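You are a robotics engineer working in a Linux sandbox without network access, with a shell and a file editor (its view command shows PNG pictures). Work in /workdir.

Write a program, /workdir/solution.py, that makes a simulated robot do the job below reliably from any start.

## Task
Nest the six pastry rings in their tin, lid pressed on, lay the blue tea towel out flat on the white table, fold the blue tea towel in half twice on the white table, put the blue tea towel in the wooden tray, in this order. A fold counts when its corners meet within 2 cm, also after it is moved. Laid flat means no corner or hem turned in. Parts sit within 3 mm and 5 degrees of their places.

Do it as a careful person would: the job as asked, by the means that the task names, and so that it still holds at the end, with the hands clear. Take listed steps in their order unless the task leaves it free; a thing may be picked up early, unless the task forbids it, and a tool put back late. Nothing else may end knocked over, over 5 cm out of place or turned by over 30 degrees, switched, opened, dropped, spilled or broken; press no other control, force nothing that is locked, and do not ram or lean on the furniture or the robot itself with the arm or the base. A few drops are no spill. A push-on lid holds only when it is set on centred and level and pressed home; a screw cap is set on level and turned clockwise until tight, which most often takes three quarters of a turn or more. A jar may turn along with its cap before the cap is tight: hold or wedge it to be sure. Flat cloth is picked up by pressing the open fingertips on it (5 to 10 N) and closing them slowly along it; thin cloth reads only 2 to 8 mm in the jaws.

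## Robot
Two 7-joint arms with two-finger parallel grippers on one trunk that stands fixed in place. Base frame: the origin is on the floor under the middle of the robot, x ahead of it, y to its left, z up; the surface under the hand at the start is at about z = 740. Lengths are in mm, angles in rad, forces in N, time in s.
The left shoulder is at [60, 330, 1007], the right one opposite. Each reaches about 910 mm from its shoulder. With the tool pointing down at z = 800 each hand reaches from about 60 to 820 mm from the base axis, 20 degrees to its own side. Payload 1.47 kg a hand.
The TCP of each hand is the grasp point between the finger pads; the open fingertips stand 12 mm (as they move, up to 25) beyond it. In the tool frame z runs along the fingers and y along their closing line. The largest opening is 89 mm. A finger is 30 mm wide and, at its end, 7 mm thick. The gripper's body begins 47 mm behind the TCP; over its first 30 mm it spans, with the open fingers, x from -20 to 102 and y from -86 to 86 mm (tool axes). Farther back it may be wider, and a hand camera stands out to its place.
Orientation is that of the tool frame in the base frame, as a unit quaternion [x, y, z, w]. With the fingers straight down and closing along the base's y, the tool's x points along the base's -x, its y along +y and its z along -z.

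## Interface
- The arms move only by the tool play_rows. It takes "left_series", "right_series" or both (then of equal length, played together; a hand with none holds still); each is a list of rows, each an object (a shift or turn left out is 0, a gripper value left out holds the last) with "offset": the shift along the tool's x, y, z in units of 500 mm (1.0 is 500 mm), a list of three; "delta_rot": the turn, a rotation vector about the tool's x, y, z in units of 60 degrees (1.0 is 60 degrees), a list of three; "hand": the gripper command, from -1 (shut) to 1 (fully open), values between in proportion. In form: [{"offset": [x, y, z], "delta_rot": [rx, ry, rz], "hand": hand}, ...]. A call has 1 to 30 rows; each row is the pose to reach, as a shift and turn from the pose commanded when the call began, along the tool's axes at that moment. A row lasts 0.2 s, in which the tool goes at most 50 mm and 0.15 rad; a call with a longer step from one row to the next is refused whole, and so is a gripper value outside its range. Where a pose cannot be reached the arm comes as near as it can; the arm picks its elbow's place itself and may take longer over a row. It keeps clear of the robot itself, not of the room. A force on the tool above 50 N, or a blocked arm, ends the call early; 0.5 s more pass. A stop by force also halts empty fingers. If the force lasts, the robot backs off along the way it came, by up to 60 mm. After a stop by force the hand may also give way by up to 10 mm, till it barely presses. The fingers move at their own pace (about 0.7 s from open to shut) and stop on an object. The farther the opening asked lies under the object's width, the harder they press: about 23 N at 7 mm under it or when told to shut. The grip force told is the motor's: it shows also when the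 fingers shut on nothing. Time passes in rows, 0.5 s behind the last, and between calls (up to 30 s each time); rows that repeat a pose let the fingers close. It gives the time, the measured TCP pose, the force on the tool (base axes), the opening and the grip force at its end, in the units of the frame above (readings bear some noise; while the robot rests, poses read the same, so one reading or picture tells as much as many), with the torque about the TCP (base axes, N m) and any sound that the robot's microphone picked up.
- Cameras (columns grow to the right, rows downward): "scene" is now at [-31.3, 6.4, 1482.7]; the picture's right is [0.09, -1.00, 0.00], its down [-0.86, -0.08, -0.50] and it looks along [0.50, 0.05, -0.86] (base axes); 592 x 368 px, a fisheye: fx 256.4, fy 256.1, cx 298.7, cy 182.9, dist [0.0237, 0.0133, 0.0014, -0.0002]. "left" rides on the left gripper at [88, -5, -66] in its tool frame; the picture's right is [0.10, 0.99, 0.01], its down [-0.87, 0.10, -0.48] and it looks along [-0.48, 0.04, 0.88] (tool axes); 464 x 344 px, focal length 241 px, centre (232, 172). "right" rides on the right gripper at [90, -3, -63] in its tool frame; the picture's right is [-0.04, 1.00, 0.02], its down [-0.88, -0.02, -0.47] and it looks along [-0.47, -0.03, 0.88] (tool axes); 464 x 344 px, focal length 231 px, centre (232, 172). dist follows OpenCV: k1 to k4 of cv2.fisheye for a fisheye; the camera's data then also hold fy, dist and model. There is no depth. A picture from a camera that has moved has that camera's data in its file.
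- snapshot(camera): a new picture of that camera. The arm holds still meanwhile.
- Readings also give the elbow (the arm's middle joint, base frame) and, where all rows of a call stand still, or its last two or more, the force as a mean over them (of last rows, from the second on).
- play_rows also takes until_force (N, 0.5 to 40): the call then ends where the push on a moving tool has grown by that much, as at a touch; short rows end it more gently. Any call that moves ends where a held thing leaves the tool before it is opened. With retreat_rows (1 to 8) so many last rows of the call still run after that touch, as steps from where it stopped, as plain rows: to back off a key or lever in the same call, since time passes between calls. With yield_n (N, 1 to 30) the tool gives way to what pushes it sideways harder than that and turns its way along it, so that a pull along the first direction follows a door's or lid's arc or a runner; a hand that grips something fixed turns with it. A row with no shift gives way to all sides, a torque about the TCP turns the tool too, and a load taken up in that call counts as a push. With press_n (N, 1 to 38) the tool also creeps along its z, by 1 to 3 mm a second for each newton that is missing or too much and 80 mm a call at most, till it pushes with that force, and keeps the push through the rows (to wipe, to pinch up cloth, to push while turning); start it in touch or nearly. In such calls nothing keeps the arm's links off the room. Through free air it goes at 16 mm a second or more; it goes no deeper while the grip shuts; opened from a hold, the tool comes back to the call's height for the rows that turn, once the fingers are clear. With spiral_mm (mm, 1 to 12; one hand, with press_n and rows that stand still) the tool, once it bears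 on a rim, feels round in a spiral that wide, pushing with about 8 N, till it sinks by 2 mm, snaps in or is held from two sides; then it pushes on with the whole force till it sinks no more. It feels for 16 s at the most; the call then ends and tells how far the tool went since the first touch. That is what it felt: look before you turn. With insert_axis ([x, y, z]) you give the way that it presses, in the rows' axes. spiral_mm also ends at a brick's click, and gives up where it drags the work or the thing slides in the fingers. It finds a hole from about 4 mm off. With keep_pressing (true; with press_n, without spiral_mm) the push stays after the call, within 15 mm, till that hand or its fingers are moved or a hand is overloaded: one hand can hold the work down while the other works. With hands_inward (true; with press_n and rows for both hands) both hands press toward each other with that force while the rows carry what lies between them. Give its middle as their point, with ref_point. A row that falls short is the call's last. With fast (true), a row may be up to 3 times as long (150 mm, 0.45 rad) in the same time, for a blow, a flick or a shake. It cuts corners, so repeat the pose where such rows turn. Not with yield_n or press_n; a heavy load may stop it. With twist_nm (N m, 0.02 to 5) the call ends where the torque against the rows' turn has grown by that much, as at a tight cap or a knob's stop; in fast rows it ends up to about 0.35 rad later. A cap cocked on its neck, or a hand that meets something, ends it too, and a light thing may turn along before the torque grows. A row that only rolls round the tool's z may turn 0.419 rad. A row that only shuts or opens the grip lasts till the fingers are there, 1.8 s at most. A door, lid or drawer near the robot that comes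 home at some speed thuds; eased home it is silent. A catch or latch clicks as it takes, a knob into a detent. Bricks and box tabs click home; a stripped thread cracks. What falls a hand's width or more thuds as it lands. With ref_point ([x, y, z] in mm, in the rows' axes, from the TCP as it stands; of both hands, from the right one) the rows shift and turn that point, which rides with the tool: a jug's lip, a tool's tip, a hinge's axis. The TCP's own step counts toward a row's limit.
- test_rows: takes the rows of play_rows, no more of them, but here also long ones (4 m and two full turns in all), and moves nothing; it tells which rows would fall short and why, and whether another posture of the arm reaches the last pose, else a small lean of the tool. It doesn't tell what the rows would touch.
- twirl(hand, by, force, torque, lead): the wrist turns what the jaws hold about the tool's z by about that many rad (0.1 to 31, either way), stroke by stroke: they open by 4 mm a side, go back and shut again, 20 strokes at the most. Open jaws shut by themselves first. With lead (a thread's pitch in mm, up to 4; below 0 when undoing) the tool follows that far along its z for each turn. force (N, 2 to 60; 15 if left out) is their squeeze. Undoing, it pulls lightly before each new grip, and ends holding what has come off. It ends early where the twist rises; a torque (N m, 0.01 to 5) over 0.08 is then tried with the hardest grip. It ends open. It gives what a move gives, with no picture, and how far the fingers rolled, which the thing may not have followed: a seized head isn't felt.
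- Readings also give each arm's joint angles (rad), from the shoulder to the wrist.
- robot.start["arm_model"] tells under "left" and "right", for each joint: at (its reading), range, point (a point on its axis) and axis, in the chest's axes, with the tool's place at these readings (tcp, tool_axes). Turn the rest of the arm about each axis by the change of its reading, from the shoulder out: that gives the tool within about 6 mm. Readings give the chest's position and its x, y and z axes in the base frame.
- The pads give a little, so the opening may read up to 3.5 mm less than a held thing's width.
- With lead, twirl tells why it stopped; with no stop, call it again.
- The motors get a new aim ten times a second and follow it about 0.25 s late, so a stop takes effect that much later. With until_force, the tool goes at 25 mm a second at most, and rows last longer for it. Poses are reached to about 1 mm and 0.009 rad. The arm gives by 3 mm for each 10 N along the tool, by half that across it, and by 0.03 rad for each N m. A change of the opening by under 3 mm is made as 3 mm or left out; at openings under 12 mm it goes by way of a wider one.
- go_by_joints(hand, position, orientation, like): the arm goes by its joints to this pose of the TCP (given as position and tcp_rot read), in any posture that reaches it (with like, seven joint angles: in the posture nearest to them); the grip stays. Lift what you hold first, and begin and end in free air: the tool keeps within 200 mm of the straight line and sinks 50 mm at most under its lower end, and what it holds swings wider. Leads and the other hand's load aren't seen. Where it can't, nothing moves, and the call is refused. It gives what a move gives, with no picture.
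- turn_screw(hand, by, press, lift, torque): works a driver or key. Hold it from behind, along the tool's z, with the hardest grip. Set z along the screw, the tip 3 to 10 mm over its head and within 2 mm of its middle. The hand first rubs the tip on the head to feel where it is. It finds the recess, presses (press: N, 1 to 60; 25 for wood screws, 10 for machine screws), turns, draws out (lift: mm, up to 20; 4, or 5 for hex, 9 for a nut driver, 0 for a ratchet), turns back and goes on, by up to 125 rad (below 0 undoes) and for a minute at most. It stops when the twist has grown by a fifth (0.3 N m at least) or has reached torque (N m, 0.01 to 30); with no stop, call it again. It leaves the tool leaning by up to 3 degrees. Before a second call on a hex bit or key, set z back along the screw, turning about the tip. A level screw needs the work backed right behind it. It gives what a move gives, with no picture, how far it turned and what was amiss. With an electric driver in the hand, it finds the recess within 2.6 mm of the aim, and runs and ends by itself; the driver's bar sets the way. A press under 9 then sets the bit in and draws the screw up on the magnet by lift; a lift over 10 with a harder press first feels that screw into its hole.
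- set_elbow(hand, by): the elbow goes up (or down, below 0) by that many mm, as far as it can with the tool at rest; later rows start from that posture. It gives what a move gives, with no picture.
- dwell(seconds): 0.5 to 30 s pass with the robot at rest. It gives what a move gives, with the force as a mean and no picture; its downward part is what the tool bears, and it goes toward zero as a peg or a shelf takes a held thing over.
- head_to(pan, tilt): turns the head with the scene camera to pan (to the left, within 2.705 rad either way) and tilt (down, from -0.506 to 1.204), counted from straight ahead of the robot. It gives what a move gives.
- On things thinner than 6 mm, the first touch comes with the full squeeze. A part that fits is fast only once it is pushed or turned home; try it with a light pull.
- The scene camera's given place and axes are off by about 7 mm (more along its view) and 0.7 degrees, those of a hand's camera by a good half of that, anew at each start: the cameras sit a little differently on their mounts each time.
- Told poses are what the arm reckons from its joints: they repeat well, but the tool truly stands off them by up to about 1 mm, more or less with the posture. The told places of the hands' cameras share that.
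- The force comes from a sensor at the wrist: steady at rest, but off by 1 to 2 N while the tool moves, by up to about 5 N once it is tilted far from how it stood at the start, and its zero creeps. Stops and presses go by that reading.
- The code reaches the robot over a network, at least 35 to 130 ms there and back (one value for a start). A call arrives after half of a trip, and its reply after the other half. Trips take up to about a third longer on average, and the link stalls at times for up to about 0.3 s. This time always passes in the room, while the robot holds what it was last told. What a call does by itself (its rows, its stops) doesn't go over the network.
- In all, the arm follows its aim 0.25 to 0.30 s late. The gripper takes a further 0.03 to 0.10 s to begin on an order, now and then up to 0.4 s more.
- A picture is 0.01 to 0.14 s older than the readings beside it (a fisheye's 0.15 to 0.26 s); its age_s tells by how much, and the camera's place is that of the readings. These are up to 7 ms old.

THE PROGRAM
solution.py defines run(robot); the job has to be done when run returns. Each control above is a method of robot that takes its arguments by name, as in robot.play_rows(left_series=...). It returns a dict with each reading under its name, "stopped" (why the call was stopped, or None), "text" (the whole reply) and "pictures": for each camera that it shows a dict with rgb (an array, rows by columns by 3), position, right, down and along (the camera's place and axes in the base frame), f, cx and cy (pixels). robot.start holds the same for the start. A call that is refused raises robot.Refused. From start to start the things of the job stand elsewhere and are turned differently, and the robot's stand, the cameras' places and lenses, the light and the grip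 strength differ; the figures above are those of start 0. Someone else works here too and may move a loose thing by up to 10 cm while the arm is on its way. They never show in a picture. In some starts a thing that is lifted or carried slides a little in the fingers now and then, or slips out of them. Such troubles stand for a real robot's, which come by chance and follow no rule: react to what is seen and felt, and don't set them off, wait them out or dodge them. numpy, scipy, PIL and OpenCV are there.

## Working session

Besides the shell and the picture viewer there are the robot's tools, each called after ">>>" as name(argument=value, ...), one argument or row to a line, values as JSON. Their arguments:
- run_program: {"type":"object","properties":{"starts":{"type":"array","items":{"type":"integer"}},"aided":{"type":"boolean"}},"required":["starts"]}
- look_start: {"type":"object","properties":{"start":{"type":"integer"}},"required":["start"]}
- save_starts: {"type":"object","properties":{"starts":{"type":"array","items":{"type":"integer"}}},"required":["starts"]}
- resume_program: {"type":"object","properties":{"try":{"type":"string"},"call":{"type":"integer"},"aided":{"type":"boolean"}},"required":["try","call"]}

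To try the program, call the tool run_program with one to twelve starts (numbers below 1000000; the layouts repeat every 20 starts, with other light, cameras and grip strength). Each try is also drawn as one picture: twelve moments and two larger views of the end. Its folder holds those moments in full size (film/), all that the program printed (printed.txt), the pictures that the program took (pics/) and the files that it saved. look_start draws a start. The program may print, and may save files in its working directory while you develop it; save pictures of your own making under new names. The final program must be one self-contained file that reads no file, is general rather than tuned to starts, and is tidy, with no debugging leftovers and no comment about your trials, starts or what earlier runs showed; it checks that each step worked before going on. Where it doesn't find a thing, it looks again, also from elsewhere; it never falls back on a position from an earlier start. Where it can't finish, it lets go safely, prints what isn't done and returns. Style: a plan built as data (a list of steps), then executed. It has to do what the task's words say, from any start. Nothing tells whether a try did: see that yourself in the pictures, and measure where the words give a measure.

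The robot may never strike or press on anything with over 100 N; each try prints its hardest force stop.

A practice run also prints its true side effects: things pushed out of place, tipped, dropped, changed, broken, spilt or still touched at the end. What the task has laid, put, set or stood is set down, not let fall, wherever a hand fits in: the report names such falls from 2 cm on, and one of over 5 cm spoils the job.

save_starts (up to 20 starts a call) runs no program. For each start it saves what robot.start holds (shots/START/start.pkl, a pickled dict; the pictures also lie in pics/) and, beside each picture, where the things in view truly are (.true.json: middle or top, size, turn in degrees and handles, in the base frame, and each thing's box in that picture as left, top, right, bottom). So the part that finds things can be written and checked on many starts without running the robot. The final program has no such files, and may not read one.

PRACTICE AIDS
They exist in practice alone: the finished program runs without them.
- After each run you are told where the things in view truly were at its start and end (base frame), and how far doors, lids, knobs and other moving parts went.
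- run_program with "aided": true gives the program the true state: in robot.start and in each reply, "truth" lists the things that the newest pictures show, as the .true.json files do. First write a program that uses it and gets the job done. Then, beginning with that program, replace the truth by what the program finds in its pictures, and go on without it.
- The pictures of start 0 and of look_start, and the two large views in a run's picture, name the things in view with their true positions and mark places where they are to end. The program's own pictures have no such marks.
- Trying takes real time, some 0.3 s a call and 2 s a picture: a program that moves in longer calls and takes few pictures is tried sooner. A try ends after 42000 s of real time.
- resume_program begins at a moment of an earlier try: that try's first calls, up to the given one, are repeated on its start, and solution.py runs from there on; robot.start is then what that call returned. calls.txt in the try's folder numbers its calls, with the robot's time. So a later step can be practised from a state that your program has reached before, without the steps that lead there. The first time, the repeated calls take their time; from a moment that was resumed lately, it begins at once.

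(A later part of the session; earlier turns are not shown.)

```bash
cd /workdir && cat src/72_towel.py src/90_plan.py
```

```text
class TowelWork:
    """Spreads the towel in the lane between the tin and the tray, folds it and puts it away."""

    def __init__(self, bench):
        self.bench, self.rig, self.hands = bench, bench.rig, Hands(bench)
        self.tried = []  # the tips at which the towel, as it lies, did not come up

    @property
    def lane(self):
        """The frame of the free lane: from the front edge, along its middle."""
        bench = self.bench
        left = bench.table.local(bench.tin.centre)[1] - LID_RADIUS
        right = bench.table.local(bench.tray.place(rectangle(TRAY_SIZE)))[:, 1].max()
        return Frame(bench.table.place((0, max((left + right) / 2, left - TOWEL_WIDTH / 2 - 55))), bench.table.yaw)

    def abreast(self, depth, height, span, turns=(1, 1), lean=0.0, swing=0.0, tilts=(0.0, 0.0)):
        """Both hands side by side over the lane.

        turns: each wrist's outward turn, in right angles. lean: the fingers point ahead by this much.
        swing: the pair is turned about its middle. tilts: each hand's fingers point inward by this much.
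        """
        line = Frame(self.lane.place((depth, 0)), self.lane.yaw + swing)
        return {hand: self.hands.spot(hand, line.place((0, SIDE[hand] * span / 2)), height,
                                      line.yaw + SIDE[hand] * turned * np.pi / 2, (lean, -SIDE[hand] * inward) @ line.axes)
                for hand, turned, inward in zip(HANDS, turns, tilts)}

    # Looking

    def border(self, views, centre=None, half=380.0, cell=1.5, height=3.0):
        grid = Grid.around(self.lane.place((250, 0)) if centre is None else centre, half, cell)
        return outline(towel_mask(views, grid, self.bench.z + height, self.bench.table), grid)

    def look_down(self, hand, xy, height, yaw):
        """A picture of a place from a hand that stands this high."""
        self.hands.carry({hand: self.hands.spot(hand, xy + (45 - 0.3 * height) * heading(yaw), height, yaw)},
                         step=45, hold=1, opening=OPEN)
        return self.rig.look(hand)

    def survey(self, depth, height):
        """Pictures from both hands over the lane."""
        self.hands.carry(self.abreast(depth, height, 250, tilts=(0.35, 0.35)), step=45, hold=1, opening=OPEN)
        return [self.rig.look(hand) for hand in HANDS]

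    def sheet(self, folds, slack=14.0):
        """The towel's outline in the lane, which has to be that of so many folds, and the pictures that show it."""
        depth, height, length, width = SHAPES[folds]
        views = self.survey(depth, height)
        sheet = fit_sheet(self.border(views), self.lane.yaw)
        for near, far in ((0, 1), (3, 2)):
            side = sheet.corners[near] - sheet.corners[far]
            if folds == 1 and self.lane.local(sheet.corners[near])[0] < 5 and np.linalg.norm(side) > length - 2 * OVERHANG:
                sheet.corners[near] = sheet.corners[far] + (length - 2) * unit(side)
        if not sheet.measures(length, width, slack) or self.bench.off_tray(sheet.corners).min() < 0:
            raise Stuck("the towel does not lie " + ("squarely folded" if folds else "flat"))
        return sheet, views

    # Finding a short edge

    def room(self, xy):
        """How far a place lies from the tin, the tray and the drop in front of the table."""
        bench = self.bench
        return min(distance(xy, bench.tin.centre) - LID_RADIUS, bench.off_tray(xy), bench.table.local(xy)[0] + 15)

    def take_tip(self, hand, tip, turned):
        """Look at a tip from close by and pinch it; if it stays down, reach lower with the outer finger."""
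        for rise in (0.0, 3.5):
            view = self.look_down(hand, tip.place, 125, self.hands.across(hand, tip, turned))
            border = self.border([view], tip.place, 130, 1.0)
            outward = border @ -tip.inward - 3 * np.maximum(np.linalg.norm(border - tip.place, axis=1) - 30, 0)
            close = tip_at(border, int(outward.argmax()))
            if distance(close.place, tip.place) > 55 or self.room(close.place) < ELBOW_ROOM - 7:
                raise Stuck("the towel's tip was no longer in its place")
            with suppress(Stuck):
                return self.hands.scoop({hand: close}, turned, 52, rise)
            self.hands.release([hand], 52)
        raise Stuck("the towel's tip did not come up")

    def take_any_tip(self, middle):
        """Pinch the tip that looks most like an open corner, or else the towel's middle; gives the hand."""
        bench = self.bench
        bench.park("left")
        views = [self.look_down("right", middle + (0, 10), 360, -np.pi / 2)]
        border = self.border(views, middle)

        def strain(tip, hand):
            return max(distance(tip.place, SHOULDER[hand]) - FULL_REACH, 0) - 0.02 * SIDE[hand] * self.lane.local(tip.place)[1]

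        def merit(choice):
            tip = choice[0]
            misses = sum(distance(tip.place, place) < 40 for place in self.tried)
            return (1000 * corner_likeness(views, tip, bench.z + 3) - 0.4 * self.lane.local(tip.place)[0]
                    - strain(*choice) - 150 * misses)

        choices = [(tip, min(HANDS, key=partial(strain, tip))) for tip in find_tips(border) if self.room(tip.place) > ELBOW_ROOM]
        if not choices:
            self.hands.gather({"right": (border.mean(axis=0), -np.pi / 2, (0.0, 0.0))}, 60, floor=TRAY_FLOOR + 5)
            return "right"
        tip, hand = max(choices, key=merit)
        self.tried.append(tip.place)
        bench.park(OTHER[hand])
        self.take_tip(hand, tip, 0)
        return hand

    def take_lowest_corner(self, hand):
        """Draw the lowest corner of the hanging towel out over the table and pinch it; gives how far it hung."""
        hands, lane, holder, side = self.hands, self.lane, OTHER[hand], SIDE[hand]

        def held(across, height):
            return hands.spot(holder, lane.place((140, side * across)), height, lane.yaw - 0.4 * side)

        hands.carry({holder: [hands.spot(holder, hands.tips(holder), 130), held(60, 600)]})
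        self.tried.clear()
        top, yaw = hands.tips(holder), lane.yaw + side * 1.5 * np.pi
        hands.carry({hand: hands.spot(hand, top[:2] - 250 * heading(yaw), 240, yaw, 0.55 * heading(yaw))},
                    step=45, hold=2, opening=OPEN)
        plane = Grid((-160, 200), (160, 550), 2.0)
        squares = blue_squares(hanging_dye(self.rig.look(hand), top, lane.axes[0], plane), plane)
        length = plane.xy[squares, 1].max(initial=280) + 12
        hands.carry({holder: [held(140, length + 40), held(0, length - 40), held(-230, length - 215)]}, step=25)
        view = self.look_down(hand, lane.place((140, side * 90)), 250, yaw)
        tip = farthest_tip(self.border([view], lane.place((140, side * 60)), 250), side * lane.axes[1])
        if side * lane.local(tip.place)[1] < -30 or self.room(tip.place) < ELBOW_ROOM:
            raise Stuck("the towel's lowest corner did not come to lie in the open")
        self.take_tip(hand, tip, 2)
        return length

    def open_tips(self, view):
        """The tips that lie free in front of the hands."""
        return [tip for tip in find_tips(self.border([view]))
                if self.lane.local(tip.place)[0] < 260 and self.room(tip.place) > ELBOW_ROOM]

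    def lay_loose_corners(self, length):
        """Spread the hands and trail the towel's loose corners onto the table behind them.

        The hand next to the uppermost corner keeps its hold and is given; the other one lets go.
        """
        hands, lane = self.hands, self.lane

        def ridge(depth, height, span):
            return {hand: hands.spot(hand, lane.place((depth, SIDE[hand] * span / 2 - 15)), height) for hand in HANDS}

        hands.carry(ridge(90, 350, hands.span()))
        span = hands.stretch(min(length - 15, 480))
        hands.carry(together(ridge(20, 350, span), ridge(100, 270, span), ridge(350, 125, span)), step=25)
        tips = [lane.local(tip.place) for tip in self.open_tips(self.rig.look("scene"))]
        keeper = HANDS[int(min(tips, key=tuple)[1] < -15)] if tips else min(HANDS, key=self.rig.opening)
        self.lay_down(OTHER[keeper])
        return keeper

    def lay_down(self, hand):
        """Lay one hand's part of the towel down at the back, and raise the hand."""
        hands, place = self.hands, self.lane.place((330, 145 * SIDE[hand] - 15))
        hands.carry({hand: hands.spot(hand, place, 40)})
        hands.release([hand], 50)
        hands.carry({hand: hands.spot(hand, place, 180)}, step=45)

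    def take_next_corner(self, hand):
        """Pinch the loose corner that shares a short edge with the other hand's; False if it does not show."""
        lane, held = self.lane, self.hands.tips(OTHER[hand])
        view = self.look_down(hand, lane.place((160, -40 * SIDE[hand])), 250, lane.yaw + SIDE[hand] * np.pi)

        def misfit(tip):
            return abs(distance(at(tip.place, self.bench.z), held) - TOWEL_WIDTH + 45) + 100 * abs(tip.angle - np.pi / 2)

        tips = [tip for tip in self.open_tips(view) if misfit(tip) < 75]
        if tips:
            self.take_tip(hand, min(tips, key=misfit), 1)
        return bool(tips)

    def take_short_edge(self, middle):
        """Pass the towel from hand to hand till they have the corners of a short edge; gives the hand that had its first."""
        keeper = self.take_any_tip(middle)
        for _ in range(7):
            length = self.take_lowest_corner(OTHER[keeper])
            if length > TOWEL_LENGTH - 20:
                keeper = self.lay_loose_corners(length)
                if not self.take_next_corner(OTHER[keeper]):
                    continue
                if self.rig.opening(keeper) < ONE_PLEAT:
                    return keeper
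            keeper = OTHER[keeper]
            self.hands.carry({keeper: self.hands.spot(keeper, self.lane.place((160, 70 * SIDE[keeper])), 110)})
            self.lay_down(OTHER[keeper])
        raise Stuck("no short edge of the towel was found")

    def hang(self, span, limit, turns):
        """Raise the towel by two corners and draw them apart; gives the span at which to carry it."""
        self.hands.carry(self.abreast(HANG_DEPTH, HANG, span, turns))
        return self.hands.stretch(limit)

    def hanging_width(self):
        top, plane = at(self.lane.place((HANG_DEPTH, 0)), self.bench.z + HANG), Grid((-220, 90), (220, 240), 3.0)
        dye = ndimage.uniform_filter(hanging_dye(self.rig.look("scene"), top, self.lane.axes[1], plane), 5)
        mask = largest_patch(ndimage.grey_closing(dye, 7) > max(0.15, 0.3 * np.percentile(dye, 99)))
        return mask.sum(axis=0).mean() * plane.cell

    def untwist(self, keeper):
        """Turn the hand whose corner was not seen till the towel hangs wide; gives the hands' span and turns."""
        self.hands.carry(self.abreast(HANG_DEPTH, 220, 250, [0.5 if hand == keeper else 1 for hand in HANDS]))
        widths = {}
        for turned in (0.7, 3):
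            turns = tuple(turned if hand == keeper else 1.2 for hand in HANDS)
            span = self.hang(235, 265, turns)
            widths[span, turns] = self.hanging_width()
            if widths[span, turns] > TOWEL_WIDTH - 32:
                break
        span, turns = max(widths, key=widths.get)
        self.hands.carry(self.abreast(HANG_DEPTH, HANG, span, turns))
        return span, turns

    def take_corners(self, views, end):
        """Pinch both corners of the towel's far (1) or near (-1) end; False unless they lie open."""
        border = self.border(views)
        tips = {hand: farthest_tip(border, (end, SIDE[hand]) @ self.lane.axes) for hand in HANDS}
        if (abs(distance(tips["left"].place, tips["right"].place) - TOWEL_WIDTH + 12) > 24
                or not all(tip.square and self.room(tip.place) > ELBOW_ROOM for tip in tips.values())):
            return False
        self.hands.scoop(tips, 1, 44)
        return True

    def open_out(self):
        """Get hold of a short edge and trail the other one flat over the table."""
        self.bench.park(*HANDS)
        border = self.border([self.rig.look("scene")], half=600, cell=3.0)
        nearly_flat = cv2.contourArea(border.astype(np.float32)) > 0.8 * TOWEL_LENGTH * TOWEL_WIDTH
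        if nearly_flat and self.take_corners(self.survey(120, 200), -1):
            span, turns = self.hang(265, 300, (1, 1)), (1, 1)
        else:
            span, turns = self.untwist(self.take_short_edge(border.mean(axis=0)))
        self.hands.carry(together(*[self.abreast(depth, height, span, turns) for depth, height in
                                    ((490, 475), (240, 360), (-30, 200), (130, 120), (130, 30))]))
        self.hands.release(HANDS, 50)
        self.hands.carry(self.abreast(130, 140, span, turns), step=45)

    # Laying out, folding and putting away

    def lay_flat(self):
        """Take the towel up by its far corners and draw it flat over the table's front edge."""
        hands = self.hands
        if not self.take_corners(self.survey(220, 200), 1):
            raise Stuck("the towel's far corners do not lie open")
        span = self.hang(265, 300, (1, 1))
        hands.carry(together(*[self.abreast(depth, height, span, (turned, turned), lean) for depth, height, turned, lean in (
            (-45, HANG, 1, 0), (-45, 420, 1, 0), (60, 370, 1, 0), (240, 180, 1, 0), (400, 50, 1.3, 0), (470, 16, 1.5, 0.4))]))
        hands.release(HANDS, 30)
        self.rig.shift(HANDS, z=35, opening=60)

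    def square_up(self):
        """Press the corners flat by pairs, and draw out the shorter diagonal till the towel lies square."""
        for round_ in range(3):
            sheet, _ = self.sheet(0, 30)
            pairs = sorted(({"left": sheet.tip(index + 2), "right": sheet.tip(index)} for index in (0, 1)),
                           key=lambda pair: distance(pair["left"].place, pair["right"].place))
            short, long = (distance(pair["left"].place, pair["right"].place) for pair in pairs)
            if round_ and long - short < 9 and sheet.flaw < 10:
                return
            if not round_ or sheet.flaw >= 10:
                self.hands.press(pairs[1])
            self.hands.press(pairs[0], pull=min(0.4 * (long - short), 9))

    def spread(self):
        self.open_out()
        self.lay_flat()
        self.square_up()

    def fold(self):
        """Lift the towel by the middles of its long edges and draw both halves over the front edge together."""
        hands, lane = self.hands, self.lane
        sheet, views = self.sheet(0)
        left, right = edge_middles(views, sheet.corners, self.bench.z + 3)
        lengthwise = bearing([-1, 1, 1, -1] @ sheet.corners)
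        crease = Frame((left + right) / 2, (2 * lengthwise + bearing(left - right) - np.pi / 2) / 3)
        span, drop = distance(left, right) - 32, TOWEL_LENGTH / 2
        hands.gather({hand: (crease.place((0, SIDE[hand] * span / 2)), crease.yaw + SIDE[hand] * np.pi / 2, (0.0, 0.0))
                      for hand in HANDS}, 46)
        held, end = partial(self.abreast, span=span - 3), drop + 75
        hands.carry({hand: shifted(self.rig.aim[hand], -2 * SIDE[hand] * crease.axes[1], drop - 20) for hand in HANDS})
        hands.carry(together(held(lane.local(crease.origin)[0], drop + 25), held(-45, drop + 25), held(-45, drop - 50),
                             held(40, drop - 75), held(end - 110, 55, lean=-0.2), held(end - 30, 25, lean=-0.5),
                             held(end, 12, lean=-0.5)), step=25)
        hands.release(HANDS, 26)
        hands.carry(together(held(end + 22, 52, lean=-0.5), held(end, 130)))

    def slide_to_edge(self):
        """Press lightly on the once folded towel and slide it till its loose ends overhang the table; gives its corners."""
        hands, lane = self.hands, self.lane

        def pressing(frame, height=2.0):
            return {hand: shifted(hands.resting(hand, frame.place((-35, 135 * SIDE[hand])), frame.yaw + SIDE[hand] * np.pi / 2,
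                                                (0.0, 0.0), 40), z=height) for hand in HANDS}

        for _ in range(4):
            corners = self.sheet(1, 20)[0].corners
            if np.abs(lane.local(corners[[0, 3]])[:, 0] + OVERHANG).max() < 9:
                return corners
            start = Frame(corners.mean(axis=0), bearing([-1, 1, 1, -1] @ corners))
            goal = Frame(lane.place((TOWEL_LENGTH / 4 - OVERHANG - 3, -10)), lane.yaw)
            hands.carry(together(pressing(start, 60), pressing(start)), opening=40)
            self.rig.move(together(*[pressing(start)] * 6, pressing(goal)), step=12, press_n=4.5)
            self.rig.shift(HANDS, z=60)
        raise Stuck("the towel did not slide to the table's edge")

    def lying_end(self):
        """The frame of the end that lies on the table below the hands: its origin is the right corner."""
        lane = self.lane
        depth, across = lane.local(self.border([self.rig.look(hand) for hand in HANDS], lane.place((100, 0)), 220, 1.0)).T
        end = (depth < depth.min() + 25) & (np.abs(across) < 70)
        side = (np.abs(depth - depth.min() - 40) < 20) & (across < 0)
        if end.sum() < 20 or not side.any():
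            raise Stuck("the towel's end did not come to lie on the table")
        slope, offset = np.polyfit(across[end], depth[end], 1)
        right = np.median(across[side])
        return Frame(lane.place((offset + slope * right, right)), lane.yaw - slope)

    def fold_again(self):
        """Lift the folded towel by one side, trail the other side onto the table and lay the first back on it."""
        hands, lane = self.hands, self.lane
        _, _, crease, loose = self.slide_to_edge()
        edge, width = Frame(loose, bearing(crease - loose)), distance(crease, loose)
        swings = np.linspace(-np.pi / 2, 0, 6)
        hands.carry(together(*[self.abreast(130, 150, 290, (2.5, 1), swing=swing) for swing in swings[[2, 0]]]), step=45)
        hands.carry({"left": hands.spot("left", crease, 100), "right": hands.spot("right", loose, 100)})
        beside = lane.place((-FINGER_WIDTH / 2 - 4, lane.local(loose)[1]))
        hands.clasp("right", beside, -lane.axes[1], lane.yaw - np.pi)
        hands.scoop({"left": Tip(crease, unit((-1, -1) @ edge.axes), np.pi / 2)}, 1.5, 46, 1.5)
        grips = {"left": np.array([22, width - 31]), "right": np.array([37, edge.local(beside)[0] - 3])}
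        held = partial(self.abreast, span=grips["left"][1] - grips["right"][1] - 3, turns=(3, 1), tilts=(0.25, 0))
        hands.carry(together(held(130, 200, swing=swings[0]), *[held(130, 335, swing=swing) for swing in swings]), step=25)
        hands.carry(together(held(-45, 335), held(-45, 250), held(40, 225), held(325, 125)), step=25)
        end = self.lying_end()

        def over(ahead, height, lean, turns=(2.5, 1)):
            return {hand: hands.spot(hand, end.place(grips[hand] + (ahead - SURPLUS, 0)), height, end.yaw + SIDE[hand] * turned * np.pi / 2,
                                     (lean, tilt) @ end.axes) for hand, turned, tilt in zip(HANDS, turns, (-0.25, 0))}

        hands.carry(together(over(110, 110, 0, (3, 1)), over(60, 85, 0.2), over(20, 50, 0.4)), step=15)
        hands.carry(over(0, 20, 0.5), step=10, hold=1)
        hands.release(HANDS, 30)
        hands.carry(over(-25, 50, 0.5), opening=70)
        hands.carry(over(20, 130, 0))
        hands.press({"right": Tip(end.origin, unit((1, 1) @ end.axes), np.pi / 2)}, floor=9)

    def in_tray(self):
        """The towel's outline in the tray."""
        bench, tray = self.bench, self.bench.tray
        bench.travel({"right": reaching("right", tray.place((0, 70)), bench.z + 230, tray.yaw - np.pi / 2)}, hold=1, opening=OPEN)
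        view = self.rig.look("right")
        bench.note_tray(view, tray)
        return fit_sheet(self.border([view], tray.origin, 260, height=TRAY_FLOOR + 5), tray.yaw)

    def put_away(self):
        """Take the folded towel by the middle of its crease, swing it round and draw it over the tray's side."""
        bench, hands = self.bench, self.hands
        bench.find_tray()
        _, right, left, _ = self.sheet(2)[0].corners
        bench.park("left")
        tray, start = bench.tray, Frame((left + right) / 2, bearing(left - right) - np.pi / 2)
        hands.scoop({"right": Tip(start.origin, -start.axes[0], np.pi)}, 1, 56, 4.0)

        def held(middle, yaw, height, lean):
            return hands.spot("right", middle + 45 * heading(yaw), height, yaw - np.pi / 2, lean * heading(yaw))

        inward = tray.yaw - np.pi / 2
        swing = [held(middle, yaw, 95, 0.2) for middle, yaw in
                 zip(np.linspace(start.place((-95, 0)), tray.place((0, 215)), 6), np.linspace(start.yaw, inward, 6))]
        draw = [held(tray.place((0, across)), inward, height, lean)
                for across, height, lean in ((125, 91, 0.2), (75, 76, 0.2), (30, 56, 0.3), (0, 24, 0.4))]
        hands.carry({"right": swing + draw}, step=10)
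        hands.release(["right"], 30)
        self.rig.shift(["right"], z=35, opening=60)

    def check_put_away(self):
        sheet = self.in_tray()
        if not sheet.measures(TOWEL_LENGTH / 2, TOWEL_WIDTH / 2, 16) or self.bench.off_tray(sheet.corners).max() > 0:
            raise Stuck("the towel does not lie folded in the tray")

    def let_go(self):
        """Bring what the hands still hold of the towel down in the lane, and clear them."""
        hands, rig = self.hands, self.rig

        def bring(depth, height):
            way = self.lane.place((depth, 0)) - np.mean([hands.tips(hand)[:2] for hand in hands.holding], axis=0)
            rig.move({hand: hands.spot(hand, hands.tips(hand)[:2] + way, height) for hand in hands.holding}, step=30)

        with suppress(Stuck):
            self.bench.park(*set(HANDS) - hands.holding)
        if any(hands.tips(hand)[2] > self.bench.z + 60 for hand in hands.holding):
            bring(150, 430)
            for hand in [hand for hand in hands.holding if rig.opening(hand) < EMPTY]:
                hands.release([hand], OPEN)
                self.bench.park(hand)
            if hands.holding:
                bring(380, 65 if len(hands.holding) == 2 else 35)
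        if hands.holding:
            hands.release(list(hands.holding), 50)
        self.bench.park(*HANDS)


# ---------------------------------------------------------------- the plan


@dataclass
class Step:
    """A step of the job. Its functions raise Stuck where they fail.

    check: looks whether the step's result holds; the steps without one test theirs as they go.
    """
    name: str
    work: Callable
    let_go: Callable
    tries: int
    check: Optional[Callable] = None


def make_plan(bench):
    tin, towel, park = TinWork(bench), TowelWork(bench), partial(bench.park, *HANDS)
    return [
        Step("look over the table", bench.explore, park, 3),
        *[Step(f"nest the {name} ring", partial(tin.nest, radius), tin.let_go, 7)
          for name, radius in zip(RING_NAMES, RING_RADII)],
        Step("press the lid on", tin.close, tin.let_go, 7),
        Step("lay the towel out flat", towel.spread, towel.let_go, 10, partial(towel.sheet, 0)),
        Step("fold the towel in half", towel.fold, towel.let_go, 5, partial(towel.sheet, 1)),
        Step("fold the towel in half again", towel.fold_again, towel.let_go, 5, partial(towel.sheet, 2)),
        Step("put the towel in the tray", towel.put_away, towel.let_go, 4, towel.check_put_away),
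        Step("clear the hands", park, park, 2),
    ]


def succeeds(step, action):
    try:
        if action:
            action()
    except Stuck as trouble:
        print(f"{step.name}: {trouble}")
        return False
    return True


def run(robot):
    """Work through the plan; after a failure, go on behind the last step whose result still holds."""
    plan, done = make_plan(Bench(robot)), 0
    while done < len(plan):
        step = plan[done]
        if succeeds(step, step.work) and succeeds(step, step.check):
            done += 1
            continue
        succeeds(step, step.let_go)
        step.tries -= 1
        if not step.tries:
            print("Not done:", "; ".join(step.name for step in plan[done:-1]))
            return
        while done and not succeeds(plan[done - 1], plan[done - 1].check):
            done -= 1
    print("Done.")
```

```bash
cd /workdir && cat src/20_view.py src/25_mount.py src/30_circles.py src/32_scene.py src/34_cloth.py
```

```text
# ---------------------------------------------------------------- pictures


class View:
    """A picture with its camera; `error` is the mount's shift and turn in the camera's axes."""

    def __init__(self, picture, error=None):
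        self.picture = picture
        self.rgb = picture["rgb"].astype(np.float32)
        self.usable = np.ones(self.rgb.shape[:2], np.float32)
        self.white = None
        self.correct(np.zeros(6) if error is None else error)

    def correct(self, error):
        told = np.array([self.picture[axis] for axis in ("right", "down", "along")], float)
        self.position = np.asarray(self.picture["position"], float) + error[:3] @ told
        self.axes = turn(error[3:]) @ told

    def project(self, points):
        picture = self.picture
        x, y, z = np.moveaxis((points - self.position) @ self.axes.T, -1, 0)
        if picture.get("model") == "fisheye":
            off_axis = np.hypot(x, y) + 1e-9
            angle = np.arctan2(off_axis, z)
            scale = angle * np.polyval([*picture["dist"][::-1], 1.0], angle ** 2) / off_axis
        else:
            scale = 1.0 / np.maximum(z, 1.0)
        return np.stack([picture["cx"] + picture["f"] * scale * x,
                         picture["cy"] + picture.get("fy", picture["f"]) * scale * y], axis=-1)

    def rays(self, pixels):
        picture = self.picture
        focal = [picture["f"], picture.get("fy", picture["f"])]
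        flat = (np.asarray(pixels, float) - [picture["cx"], picture["cy"]]) / focal
        if picture.get("model") == "fisheye":
            angle = bent = np.linalg.norm(flat, axis=-1, keepdims=True) + 1e-9
            for _ in range(6):
                angle = bent / np.polyval([*picture["dist"][::-1], 1.0], angle ** 2)
            flat = flat * np.tan(np.minimum(angle, 1.5)) / bent
        rays = at(flat, 1.0) @ self.axes
        return rays / np.linalg.norm(rays, axis=-1, keepdims=True)

    def on_plane(self, pixels, z):
        rays = self.rays(pixels)
        return self.position[:2] + rays[..., :2] * (z - self.position[2]) / rays[..., 2:]

    def sample(self, points, image=None):
        """Colours at a two-dimensional array of points, and which of them are in plain view."""
        pixels = self.project(points).astype(np.float32)
        values = cv2.remap(self.rgb if image is None else image, pixels, None, cv2.INTER_CUBIC,
                           borderMode=cv2.BORDER_REPLICATE)
        return values, cv2.remap(self.usable, pixels, None, cv2.INTER_LINEAR) > 0.99

    def tints(self):
        """Images of redness and blueness against green, both zero for the table's own colour."""
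        white = table_white(self) if self.white is None else self.white
        logs = np.log(cv2.GaussianBlur(self.rgb, (0, 0), 0.7) / white + 0.08).astype(np.float32)
        return logs[..., 0] - logs[..., 1], logs[..., 2] - logs[..., 1]

    def hide_gripper(self, tcp, axes, opening, margin):
        inner, tip = opening / 2, fingertip(opening)
        boxes = [((-15, 15), (inner, inner + 8), (-40, tip)),
                 ((-16, 16), (inner, inner + 13), (-40, tip - 11)),
                 ((-20, 20), (inner, inner + 36), (-70, tip - 50)),
                 ((-20, 22), (0, 86), (-70, -44))]
        for xs, ys, zs in boxes:
            spans = [(low - margin, high + margin) for low, high in (xs, ys, zs)]
            corners = np.stack(np.meshgrid(*spans), axis=-1).reshape(-1, 3)
            for side in (1, -1):
                pixels = self.project(tcp + (corners * [1, side, 1]) @ axes.T)
                cv2.fillConvexPoly(self.usable, cv2.convexHull(pixels.astype(np.int32)), 0)


def brightness(colours):
    return np.log(np.maximum(colours.mean(axis=-1), 0) + 25.0)


def table_white(view):
    """The table's colour: that of the picture's bright, even parts."""
    light = ndimage.gaussian_filter(brightness(view.rgb), 1.5)
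    even = (ndimage.maximum_filter(light, 15) - ndimage.minimum_filter(light, 15) < 0.1) & (view.usable > 0)
    even &= light > np.percentile(light, 40)
    return np.median(view.rgb[even if even.sum() > 200 else light >= np.percentile(light, 90)], axis=0)


def largest_patch(mask):
    labels, count = ndimage.label(mask)
    return labels == 1 + np.bincount(labels.ravel())[1:].argmax() if count else mask


# ---------------------------------------------------------------- how the hand cameras sit

# A finger's outline as its camera sees it: two ends of each edge and the way out of the finger,
# in tool axes, counted from the middle of the pad's tip.
FINGER_OUTLINE = (
    ((15.6, 3.0, -0.5), (15.6, 6.0, -0.5), (1, 0, 1)),
    ((10.0, 0.0, 0.1), (-10.0, 0.0, 0.1), (0, -1, 1)),
    ((-14.15, 0.0, -5.0), (-14.15, 0.0, -30.0), (-1, -1, 0)),
    ((15.9, 7.0, -3.0), (15.9, 7.0, -11.0), (1, 1, 0)),
    ((8.1, 13.75, -20.0), (8.1, 13.75, -35.0), (1, 1, 0)),
)
MOUNT_SPREAD = np.array([2.5, 2.5, 7.0, 0.005, 0.005, 0.005])


def finger_outline(opening):
    """Points on both fingers' outlines, and for each a point along the edge and one outside."""
    triples = []
    for side in (1, -1):
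        for start, end, outward in FINGER_OUTLINE:
            along = unit(np.subtract(end, start))
            for point in np.linspace(start, end, 8) + [0, opening / 2, fingertip(opening)]:
                triples.append(np.array([point, point + along, point + outward]) * [1, side, 1])
    return np.array(triples)


def outline_in_picture(view, outline):
    pixels, along, outside = np.moveaxis(view.project(outline), 1, 0)
    normals = (along - pixels)[:, ::-1] * [1, -1]
    normals /= np.linalg.norm(normals, axis=1, keepdims=True)
    return pixels, normals * np.sign(((outside - pixels) * normals).sum(axis=1, keepdims=True))


def fit_mount(view, tcp, axes, opening):
    """The mount error that lays the fingers' known outline on the picture, and the share that fits."""
    outline = tcp + finger_outline(opening) @ axes.T
    grey = view.rgb.mean(axis=-1)

    def read(image, pixels):
        return ndimage.map_coordinates(image, [pixels[..., 1], pixels[..., 0]], order=1, cval=np.nan)

    def contrast(error):
        view.correct(error)
        pixels, normals = outline_in_picture(view, outline)
        return np.nansum(np.tanh(2 * (read(light, pixels + 2.5 * normals) - read(light, pixels - 2.5 * normals))))

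    light = ndimage.gaussian_filter(brightness(view.rgb), 1.5)
    shifts = np.mgrid[-10:11:1.5, -10:11:1.5, -21:22:3.5].reshape(3, -1).T
    error = max((np.r_[shift, 0, 0, 0] for shift in shifts), key=contrast)
    for reach in (4.0, 3.0, 3.0):
        view.correct(error)
        pixels, normals = outline_in_picture(view, outline)
        steps = np.linspace(-reach, reach, 41)
        rise = np.gradient(read(grey, pixels[:, None] + normals[:, None] * steps[:, None]), axis=1)
        seen = np.isfinite(rise).all(axis=1)
        weight = np.maximum(np.nan_to_num(rise), 0) ** 2 + 1e-9
        edges = pixels + normals * ((weight @ steps) / weight.sum(axis=1))[:, None]

        def misfit(values):
            view.correct(values)
            gaps = ((view.project(outline[:, 0]) - edges) * normals).sum(axis=1)
            return np.r_[gaps[seen], 0.5 * values / MOUNT_SPREAD]

        fit = optimize.least_squares(misfit, error, x_scale=MOUNT_SPREAD, loss="soft_l1", f_scale=0.7)
        error = fit.x
    return error, float(np.mean(np.abs(fit.fun[:-6]) < 0.8))


# ---------------------------------------------------------------- round things in pictures

DIRECTIONS = heading(np.linspace(0, 2 * np.pi, 144, endpoint=False))
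OFFSETS = np.linspace(-8, 8, 161)


@dataclass(eq=False)
class Part:
    """A ring, the tin or the lid, as a picture shows it; the radius tells which."""
    centre: np.ndarray
    radius: float
    score: float


def circle_scores(view, grid, z, radii):
    """For each radius, a map of how well the picture's edges follow a level circle there."""
    colours, seen = view.sample(at(grid.xy, z))
    pixel = (view.position[2] - z) / view.picture["f"]
    light = ndimage.gaussian_filter(brightness(colours), 0.6 * pixel / grid.cell)
    along_x, along_y = np.gradient(light)
    slope = along_x + 1j * along_y
    grain = 2.5 * np.median(np.abs(slope[seen])) if seen.any() else 1.0
    edges = (slope ** 2 / (np.abs(slope) ** 2 + grain ** 2 + 1e-9) * seen).astype(np.complex64)
    half = int(max(radii) / grid.cell) + 6
    span = np.arange(-half, half + 1) * grid.cell
    offset = span[:, None] + 1j * span[None, :]
    scores = []
    for radius in radii:
        weight = np.exp(-0.5 * ((np.abs(offset) - radius) / np.hypot(0.5, 0.6 * pixel)) ** 2)
        kernel = (weight / weight.sum() * np.exp(-2j * np.angle(offset))).astype(np.complex64)
        scores.append(signal.fftconvolve(edges, kernel, mode="same").real)
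    return np.array(scores)


def tube_scores(view, grid, foot, top, radii):
    """Like circle_scores, for an upright tube: its rim and its foot both count."""
    radii = np.asarray(radii)
    rims = circle_scores(view, grid, top, radii - WALL / 2)
    feet = circle_scores(view, grid, foot, radii - 0.75 * WALL)
    return rims + 0.6 * ndimage.maximum_filter(feet, (1, 3, 3))


def radial_rise(view, image, centre, radius, z):
    """How an image rises outward across a circle, from -1 to 1, by direction and by offset."""
    points = centre + DIRECTIONS[:, None] * (radius + OFFSETS)[:, None]
    values, seen = view.sample(at(points, z), image)
    rise = ndimage.gaussian_filter(values, (1.5, 2.5), order=(0, 1), mode=("wrap", "nearest")) * seen
    near = np.abs(rise[:, np.abs(OFFSETS) < 5])
    return rise / (near.max(axis=1, keepdims=True) + 3 * np.median(near) + 1e-9)


def trace_circle(strength, centre, edges=(0.0,), reach=3.0):
    """The centre at which circles at these offsets gather the most strength, and their mean strength."""
    best = np.zeros(2)
    for span in (reach, reach / 8):
        shifts = Grid.around(best, span, span / 10).xy.reshape(-1, 2)
        offsets = (shifts @ DIRECTIONS.T)[:, None] + np.array(edges)[:, None]
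        columns = np.rint(np.interp(offsets, OFFSETS, np.arange(len(OFFSETS)))).astype(int)
        scores = strength[np.arange(len(DIRECTIONS)), columns].mean(axis=(1, 2))
        best = shifts[scores.argmax()]
    return centre + best, float(scores.max())


def trace_ring(view, centre, radius, top, reach=1.5):
    rise = radial_rise(view, brightness(view.rgb), centre, radius, top)
    return trace_circle(np.abs(rise) ** 0.7, centre, (0.0, -WALL), reach)


def trace_tin(view, centre, z, reach=3.0):
    """The tin by its rim, which is brighter than the hollow it surrounds."""
    rise = radial_rise(view, brightness(view.rgb), centre, TIN_RADIUS - WALL, z + TIN_HEIGHT)
    return trace_circle(rise, centre, reach=reach)


def trace_nested(view, centre, radius, floor):
    """The innermost ring in the tin, by its bluish top and by its wall against the dark floor."""
    logs = np.log(view.rgb + 25)
    steel = logs[..., 2] - 0.5 * logs[..., 0]
    far_side = DIRECTIONS @ unit(centre - view.position[:2]) > 0.2
    for reach in (min(6.0, TIN_RADIUS - WALL - radius), 1.5):
        inner, outer = (radial_rise(view, steel, centre, edge, floor + RING_HEIGHT) for edge in (radius - WALL, radius))
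        foot = radial_rise(view, brightness(view.rgb), centre, radius - WALL, floor) * far_side[:, None]
        centre, score = trace_circle(np.minimum(inner, -outer) / 2 + (inner - outer) / 4 + foot, centre, reach=reach)
    return centre, score


def find_lid(view, grid, z):
    """The red lid, lying at the height z, by its outline."""
    red, _ = view.tints()
    redness, seen = view.sample(at(grid.xy, z + LID_HEIGHT / 2), red)
    depth = ndimage.distance_transform_edt(np.pad((redness > 0.35) & seen, 1))[1:-1, 1:-1] * grid.cell
    centre, score = grid.place(np.unravel_index(depth.argmax(), depth.shape)), 0.0
    if depth.max() > 0.7 * LID_RADIUS:
        far_side = DIRECTIONS @ (centre - view.position[:2]) + LID_RADIUS > 0
        for reach in (5.0, 2.0):
            rise = radial_rise(view, -red, centre, LID_RADIUS, z + LID_HEIGHT * far_side[:, None])
            centre, score = trace_circle(rise, centre, reach=reach)
    return Part(centre, LID_RADIUS, 2 * score)


def find_tubes(view, grid, foot, top, radii):
    scores = tube_scores(view, grid, foot, top, radii)
    best, sizes = scores.max(axis=0), scores.argmax(axis=0)
    peaks = (best > 0.5) & (best == ndimage.maximum_filter(best, int(31 / grid.cell)))
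    return [Part(centre, radii[size], float(score))
            for centre, size, score in zip(grid.xy[peaks], sizes[peaks], best[peaks])]


def distinct(parts):
    """Of sightings that overlap, the clearest."""
    kept = []
    for part in sorted(parts, key=lambda part: -part.score):
        if all(distance(part.centre, other.centre) > 0.8 * (part.radius + other.radius) for other in kept):
            kept.append(part)
    return kept


def spot_parts(view, grid, z):
    """The steel rings, the cream tin and the red lid that stand on this patch of the table."""
    red, blue = view.tints()

    def off_colour(part, top, expected):
        band = at(part.centre + (part.radius - np.arange(0.5, 6))[:, None, None] * DIRECTIONS, top)
        return max(distance([view.sample(band, image)[0].mean() for image in (red, blue)], expected) - 0.08, 0)

    rings = find_tubes(view, grid, z, z + RING_HEIGHT, RING_RADII)
    tins = find_tubes(view, grid, z + TIN_FLOOR, z + TIN_HEIGHT, [TIN_RADIUS])
    for ring in rings:
        ring.centre = trace_ring(view, ring.centre, ring.radius, z + RING_HEIGHT)[0]
        ring.score -= 2.5 * off_colour(ring, z + RING_HEIGHT, (-0.02, 0.02))
    for tin in tins:
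        tin.centre, rim = trace_tin(view, tin.centre, z)
        tin.score += rim - 0.3 - 4 * off_colour(tin, z + TIN_HEIGHT, (0.04, -0.12))
    return distinct([part for part in rings + tins + [find_lid(view, grid, z)] if part.score > 0.65])


# ---------------------------------------------------------------- the table and the tray


@dataclass
class Frame:
    """A place on the table with a direction; local coordinates run ahead and to the left."""
    origin: np.ndarray
    yaw: float

    @property
    def axes(self):
        return heading(self.yaw + np.array([0, np.pi / 2]))

    def place(self, local):
        return self.origin + np.asarray(local, float) @ self.axes

    def local(self, xy):
        return (np.asarray(xy, float)[..., :2] - self.origin) @ self.axes.T


def rectangle(size):
    """Corners about the origin, counter-clockwise from the near right one."""
    return np.array([(-1, -1), (1, -1), (1, 1), (-1, 1)]) * np.asarray(size) / 2


def find_front_edge(views, z):
    """The table's frame: its origin lies on the front edge, straight ahead of the robot."""
    depths, across = np.arange(170.0, 450.0, 2.0), np.arange(-260.0, 400.0, 6.0)
    yaws = np.radians(np.arange(-14, 14.1, 0.25))
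    rise = np.zeros((len(yaws), len(depths)))
    for row, yaw in zip(rise, yaws):
        points = at(depths[:, None, None] * [1, 0] + across[:, None] * heading(yaw + np.pi / 2), z)
        for colours, seen in (view.sample(points) for view in views):
            slope = ndimage.gaussian_filter1d(brightness(colours), 1.5, axis=0, order=1)
            row += (np.tanh(30 * slope) * seen).sum(axis=1)
    yaw, depth = np.unravel_index(rise.argmax(), rise.shape)
    return Frame(np.array([depths[depth], 0.0]), yaws[yaw])


def find_tray(view, z, guesses):
    """The tray's frame, by laying its outline on the picture near the guesses, and how well it fits."""
    red, blue = view.tints()
    wood = (red - blue - brightness(view.rgb)).astype(np.float32)
    corners = rectangle(TRAY_SIZE)
    sides = np.linspace(corners, np.roll(corners, -1, axis=0), 14)[1:-1].reshape(-1, 2)
    normals = np.tile([(0, -1), (1, 0), (0, 1), (-1, 0)], (12, 1))

    def fit(values, band):
        spin = np.exp(1j * values[:, 2:])
        points, outward = (np.stack([(part @ [1, 1j] * spin).real, (part @ [1, 1j] * spin).imag], axis=-1)
                           for part in (sides, normals))
        points = points + values[:, None, :2]
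        height = z + TRAY_HEIGHT * (((points - view.position[:2]) * outward).sum(axis=-1) > 0)
        (inner, seen), (outer, _) = (view.sample(at(points + way * outward, height), wood) for way in (-band, band))
        return (np.tanh(2.5 * (inner - outer)) * seen).mean(axis=1)

    values = np.array([[*guess.origin, guess.yaw] for guess in guesses])
    steps = np.mgrid[-2:3, -2:3, -2:3].reshape(3, -1).T * [1, 1, 1 / 150]
    for band in (14.0, 8.0, 5.0, 3.0):
        values = (values[np.argsort(-fit(values, 1.7 * band))[:4], None] + 0.6 * band * steps).reshape(-1, 3)
    scores = fit(values, 4.0)
    return Frame(values[scores.argmax(), :2], values[scores.argmax(), 2]), float(scores.max())


# ---------------------------------------------------------------- the towel in pictures


@dataclass
class Tip:
    """A place where the towel's outline comes to a point."""
    place: np.ndarray
    inward: np.ndarray
    angle: float

    @property
    def square(self):
        return abs(self.angle - np.pi / 2) < 0.4


@dataclass
class Sheet:
    """A four-sided outline: its corners, counter-clockwise from the near right one, and its deepest flaw."""
    corners: np.ndarray
    flaw: float

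    @property
    def sides(self):
        return np.linalg.norm(self.corners - np.roll(self.corners, -1, axis=0), axis=1)

    def tip(self, index):
        corner = self.corners[index]
        return Tip(corner, unit(unit(self.corners[index - 1] - corner) + unit(self.corners[index - 3] - corner)), np.pi / 2)

    def measures(self, length, width, slack):
        """Whether it is a clean rectangle of this length ahead and this width across."""
        return self.flaw < slack and np.abs(self.sides - [length, width] * 2).max() < slack


def grown(mask, by, grid):
    return ndimage.distance_transform_edt(~mask) * grid.cell <= by


def dye_map(views, points):
    """How blue these points look in the nearest pictures, and which of them any picture shows."""
    dye, seen = 0.0, 0.0
    for view in views:
        red, blue = view.tints()
        values, in_view = view.sample(points, (blue - red) * (blue > -0.12) * (view.rgb[..., 0] < 250))
        weight = in_view / np.linalg.norm(points - view.position, axis=-1) ** 8
        dye, seen = dye + values * weight, seen + weight
    return dye / (seen + 1e-60), seen > 0


def blue_squares(dye, grid):
    """The largest group of the towel's squares."""
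    squares = dye > max(0.3, 0.55 * np.percentile(dye, 99.8))
    squares = ndimage.binary_opening(squares, iterations=int(np.ceil(1.4 / grid.cell)))
    return squares & largest_patch(grown(squares, 15, grid))


def towel_mask(views, grid, z, table):
    """The cells of the table that the towel covers: its blue squares and the pale stripes beside them."""
    dye, seen = dye_map(views, at(grid.xy, z))
    seen &= table.local(grid.xy)[..., 0] > 0
    squares = blue_squares(dye * seen, grid)
    if squares.sum() * grid.cell ** 2 < 600:
        raise Stuck("the towel is not in sight")
    near = grown(squares, 16, grid) & seen
    around = grown(near, 25, grid) & ~near & seen
    mask = near & (dye > 0.075 + np.clip(np.median(dye[around]) if around.any() else 0, -0.03, 0.05))
    return largest_patch(ndimage.binary_fill_holes(~grown(~grown(mask, 14, grid), 14, grid)))


def hanging_dye(view, top, sideways, grid):
    """How blue an upright plane looks; the grid runs sideways and down from a point."""
    return dye_map([view], top + grid.xy @ [at(sideways, 0), (0, 0, -1)])[0]


def outline(mask, grid):
    """Points along a patch's border, 2 mm apart."""
    contours, _ = cv2.findContours(mask.astype(np.uint8), cv2.RETR_EXTERNAL, cv2.CHAIN_APPROX_NONE)
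    points = ndimage.gaussian_filter1d(grid.place(max(contours, key=len)[:, 0, ::-1]), 1.5, axis=0, mode="wrap")
    points = np.vstack([points, points[:1]])
    run = np.r_[0, np.cumsum(np.linalg.norm(np.diff(points, axis=0), axis=1))]
    return np.stack([np.interp(np.arange(0, run[-1], 2.0), run, axis) for axis in points.T], axis=-1)


def tip_at(border, index):
    """The tip at a point of the border; where straight edges meet there, it is their crossing."""
    sides = [border[(index + way * np.arange(8, 36)) % len(border)] for way in (1, -1)]
    middles = [side.mean(axis=0) for side in sides]
    ways = [unit(np.linspace(-1, 1, len(side)) @ side) for side in sides]
    angle = float(np.arccos(np.clip(ways[0] @ ways[1], -1, 1)))
    runs = np.linalg.lstsq(np.transpose([ways[0], -ways[1]]), middles[1] - middles[0], rcond=None)[0]
    crossing = middles[0] + runs[0] * ways[0]
    if abs(angle - np.pi / 2) < 0.35 and distance(crossing, border[index]) < 13:
        return Tip(crossing, unit(ways[0] + ways[1]), angle)
    return Tip(border[index], unit(np.mean(middles, axis=0) - border[index]), angle)


def find_tips(border):
    """The border's outward points."""
    chord = np.roll(border, -15, axis=0) - np.roll(border, 15, axis=0)
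    out = border - np.roll(border, 15, axis=0)
    sense = np.sign(cv2.contourArea(border.astype(np.float32), oriented=True))
    bulge = sense * (out[:, 0] * chord[:, 1] - out[:, 1] * chord[:, 0]) / (np.linalg.norm(chord, axis=1) + 1e-9)
    peaks = (bulge > 10) & (bulge == ndimage.maximum_filter1d(bulge, 25, mode="wrap"))
    return [tip_at(border, index) for index in np.flatnonzero(peaks)]


def farthest_tip(border, direction):
    return tip_at(border, int(np.argmax(border @ direction)))


def corner_likeness(views, tip, z):
    """How well the outline and the squares at a tip match those of an open corner, up to 1."""
    grid = Grid.around(tip.place, 90, 1.5)
    dye, _ = dye_map(views, at(grid.xy, z))
    patch = Grid((-18, -18), (54, 54), 3.0).xy.reshape(-1, 2)
    patch = patch[patch.sum(axis=1) < 75]
    bands = [np.where((patch * TOWEL_ROWS / TOWEL_LENGTH + start) % 1 < STRIPE, 0.3, 1.0) * (patch > 0) for start in (0, STRIPE)]
    models = [first[:, 0] * second[:, 1] for first in bands for second in bands]
    places = Grid.around(tip.place, 12, 3.0).xy.reshape(-1, 1, 2)
    seen = np.vstack([grid.sample(dye, Frame(places, bearing(tip.inward) - np.pi / 4 + swing).place(patch))
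                      for swing in np.linspace(-0.5, 0.5, 9)])
    return float(np.nan_to_num(1 - cdist(models, seen, "correlation")).max())


def edge_middles(views, corners, z):
    """The middles of the flat towel's left and right edges, counted off on its rows of squares."""
    starts, ways = corners[[3, 0]], corners[[2, 1]] - corners[[3, 0]]
    run = (np.arange(20 * TOWEL_ROWS) + 0.5) / (20 * TOWEL_ROWS)
    dye, _ = dye_map(views, at(np.linspace(*(starts[:, None] + run[:, None] * ways[:, None]), 64), z))
    first_square = (1 - STRIPE) / 2 * np.sign(dye[:, 1:5].mean() - dye[:, -5:-1].mean())
    wave = np.exp(2j * np.pi * (TOWEL_ROWS * run - first_square)) * (np.abs(run - 0.5) < 2 / TOWEL_ROWS)
    ahead = np.angle([strip.mean(axis=0) @ wave for strip in (dye[2:10], dye[-10:-2])]) / (2 * np.pi * TOWEL_ROWS)
    return starts + (0.5 + ahead[:, None]) * ways


def fit_sheet(border, yaw):
    """The four straight sides that fit a border, as seen looking along this yaw."""
    turned = yaw + wrap(np.radians(cv2.minAreaRect(border.astype(np.float32))[2]) - yaw, np.pi / 2)
    normals, offsets = [], []
    for outward in turned + np.pi / 2 * np.arange(-2, 2):
        side = Frame(np.zeros(2), outward)
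        out, along = side.local(border).T
        fitted = chosen = (out > out.max() - 45) & (np.abs(along - along.mean()) < 0.44 * np.ptp(along))
        if chosen.sum() < 10:
            raise Stuck("the towel does not have four sides")
        for _ in range(4):
            slope, offset = np.polyfit(along[fitted], out[fitted], 1)
            off = np.abs(out - slope * along - offset)
            fitted = chosen & (off <= np.percentile(off[chosen], 75))
        normals.append(side.place((1.0, -slope)))
        offsets.append(offset)
    corners = np.array([np.linalg.solve([normals[i], normals[i - 3]], [offsets[i], offsets[i - 3]]) for i in range(4)])
    off = np.abs(border @ np.transpose(normals) - offsets).min(axis=1)
    blunt = np.linalg.norm(border - corners[:, None], axis=-1).min(axis=1)
    return Sheet(corners, float(max(off.max(), blunt.max())))
```

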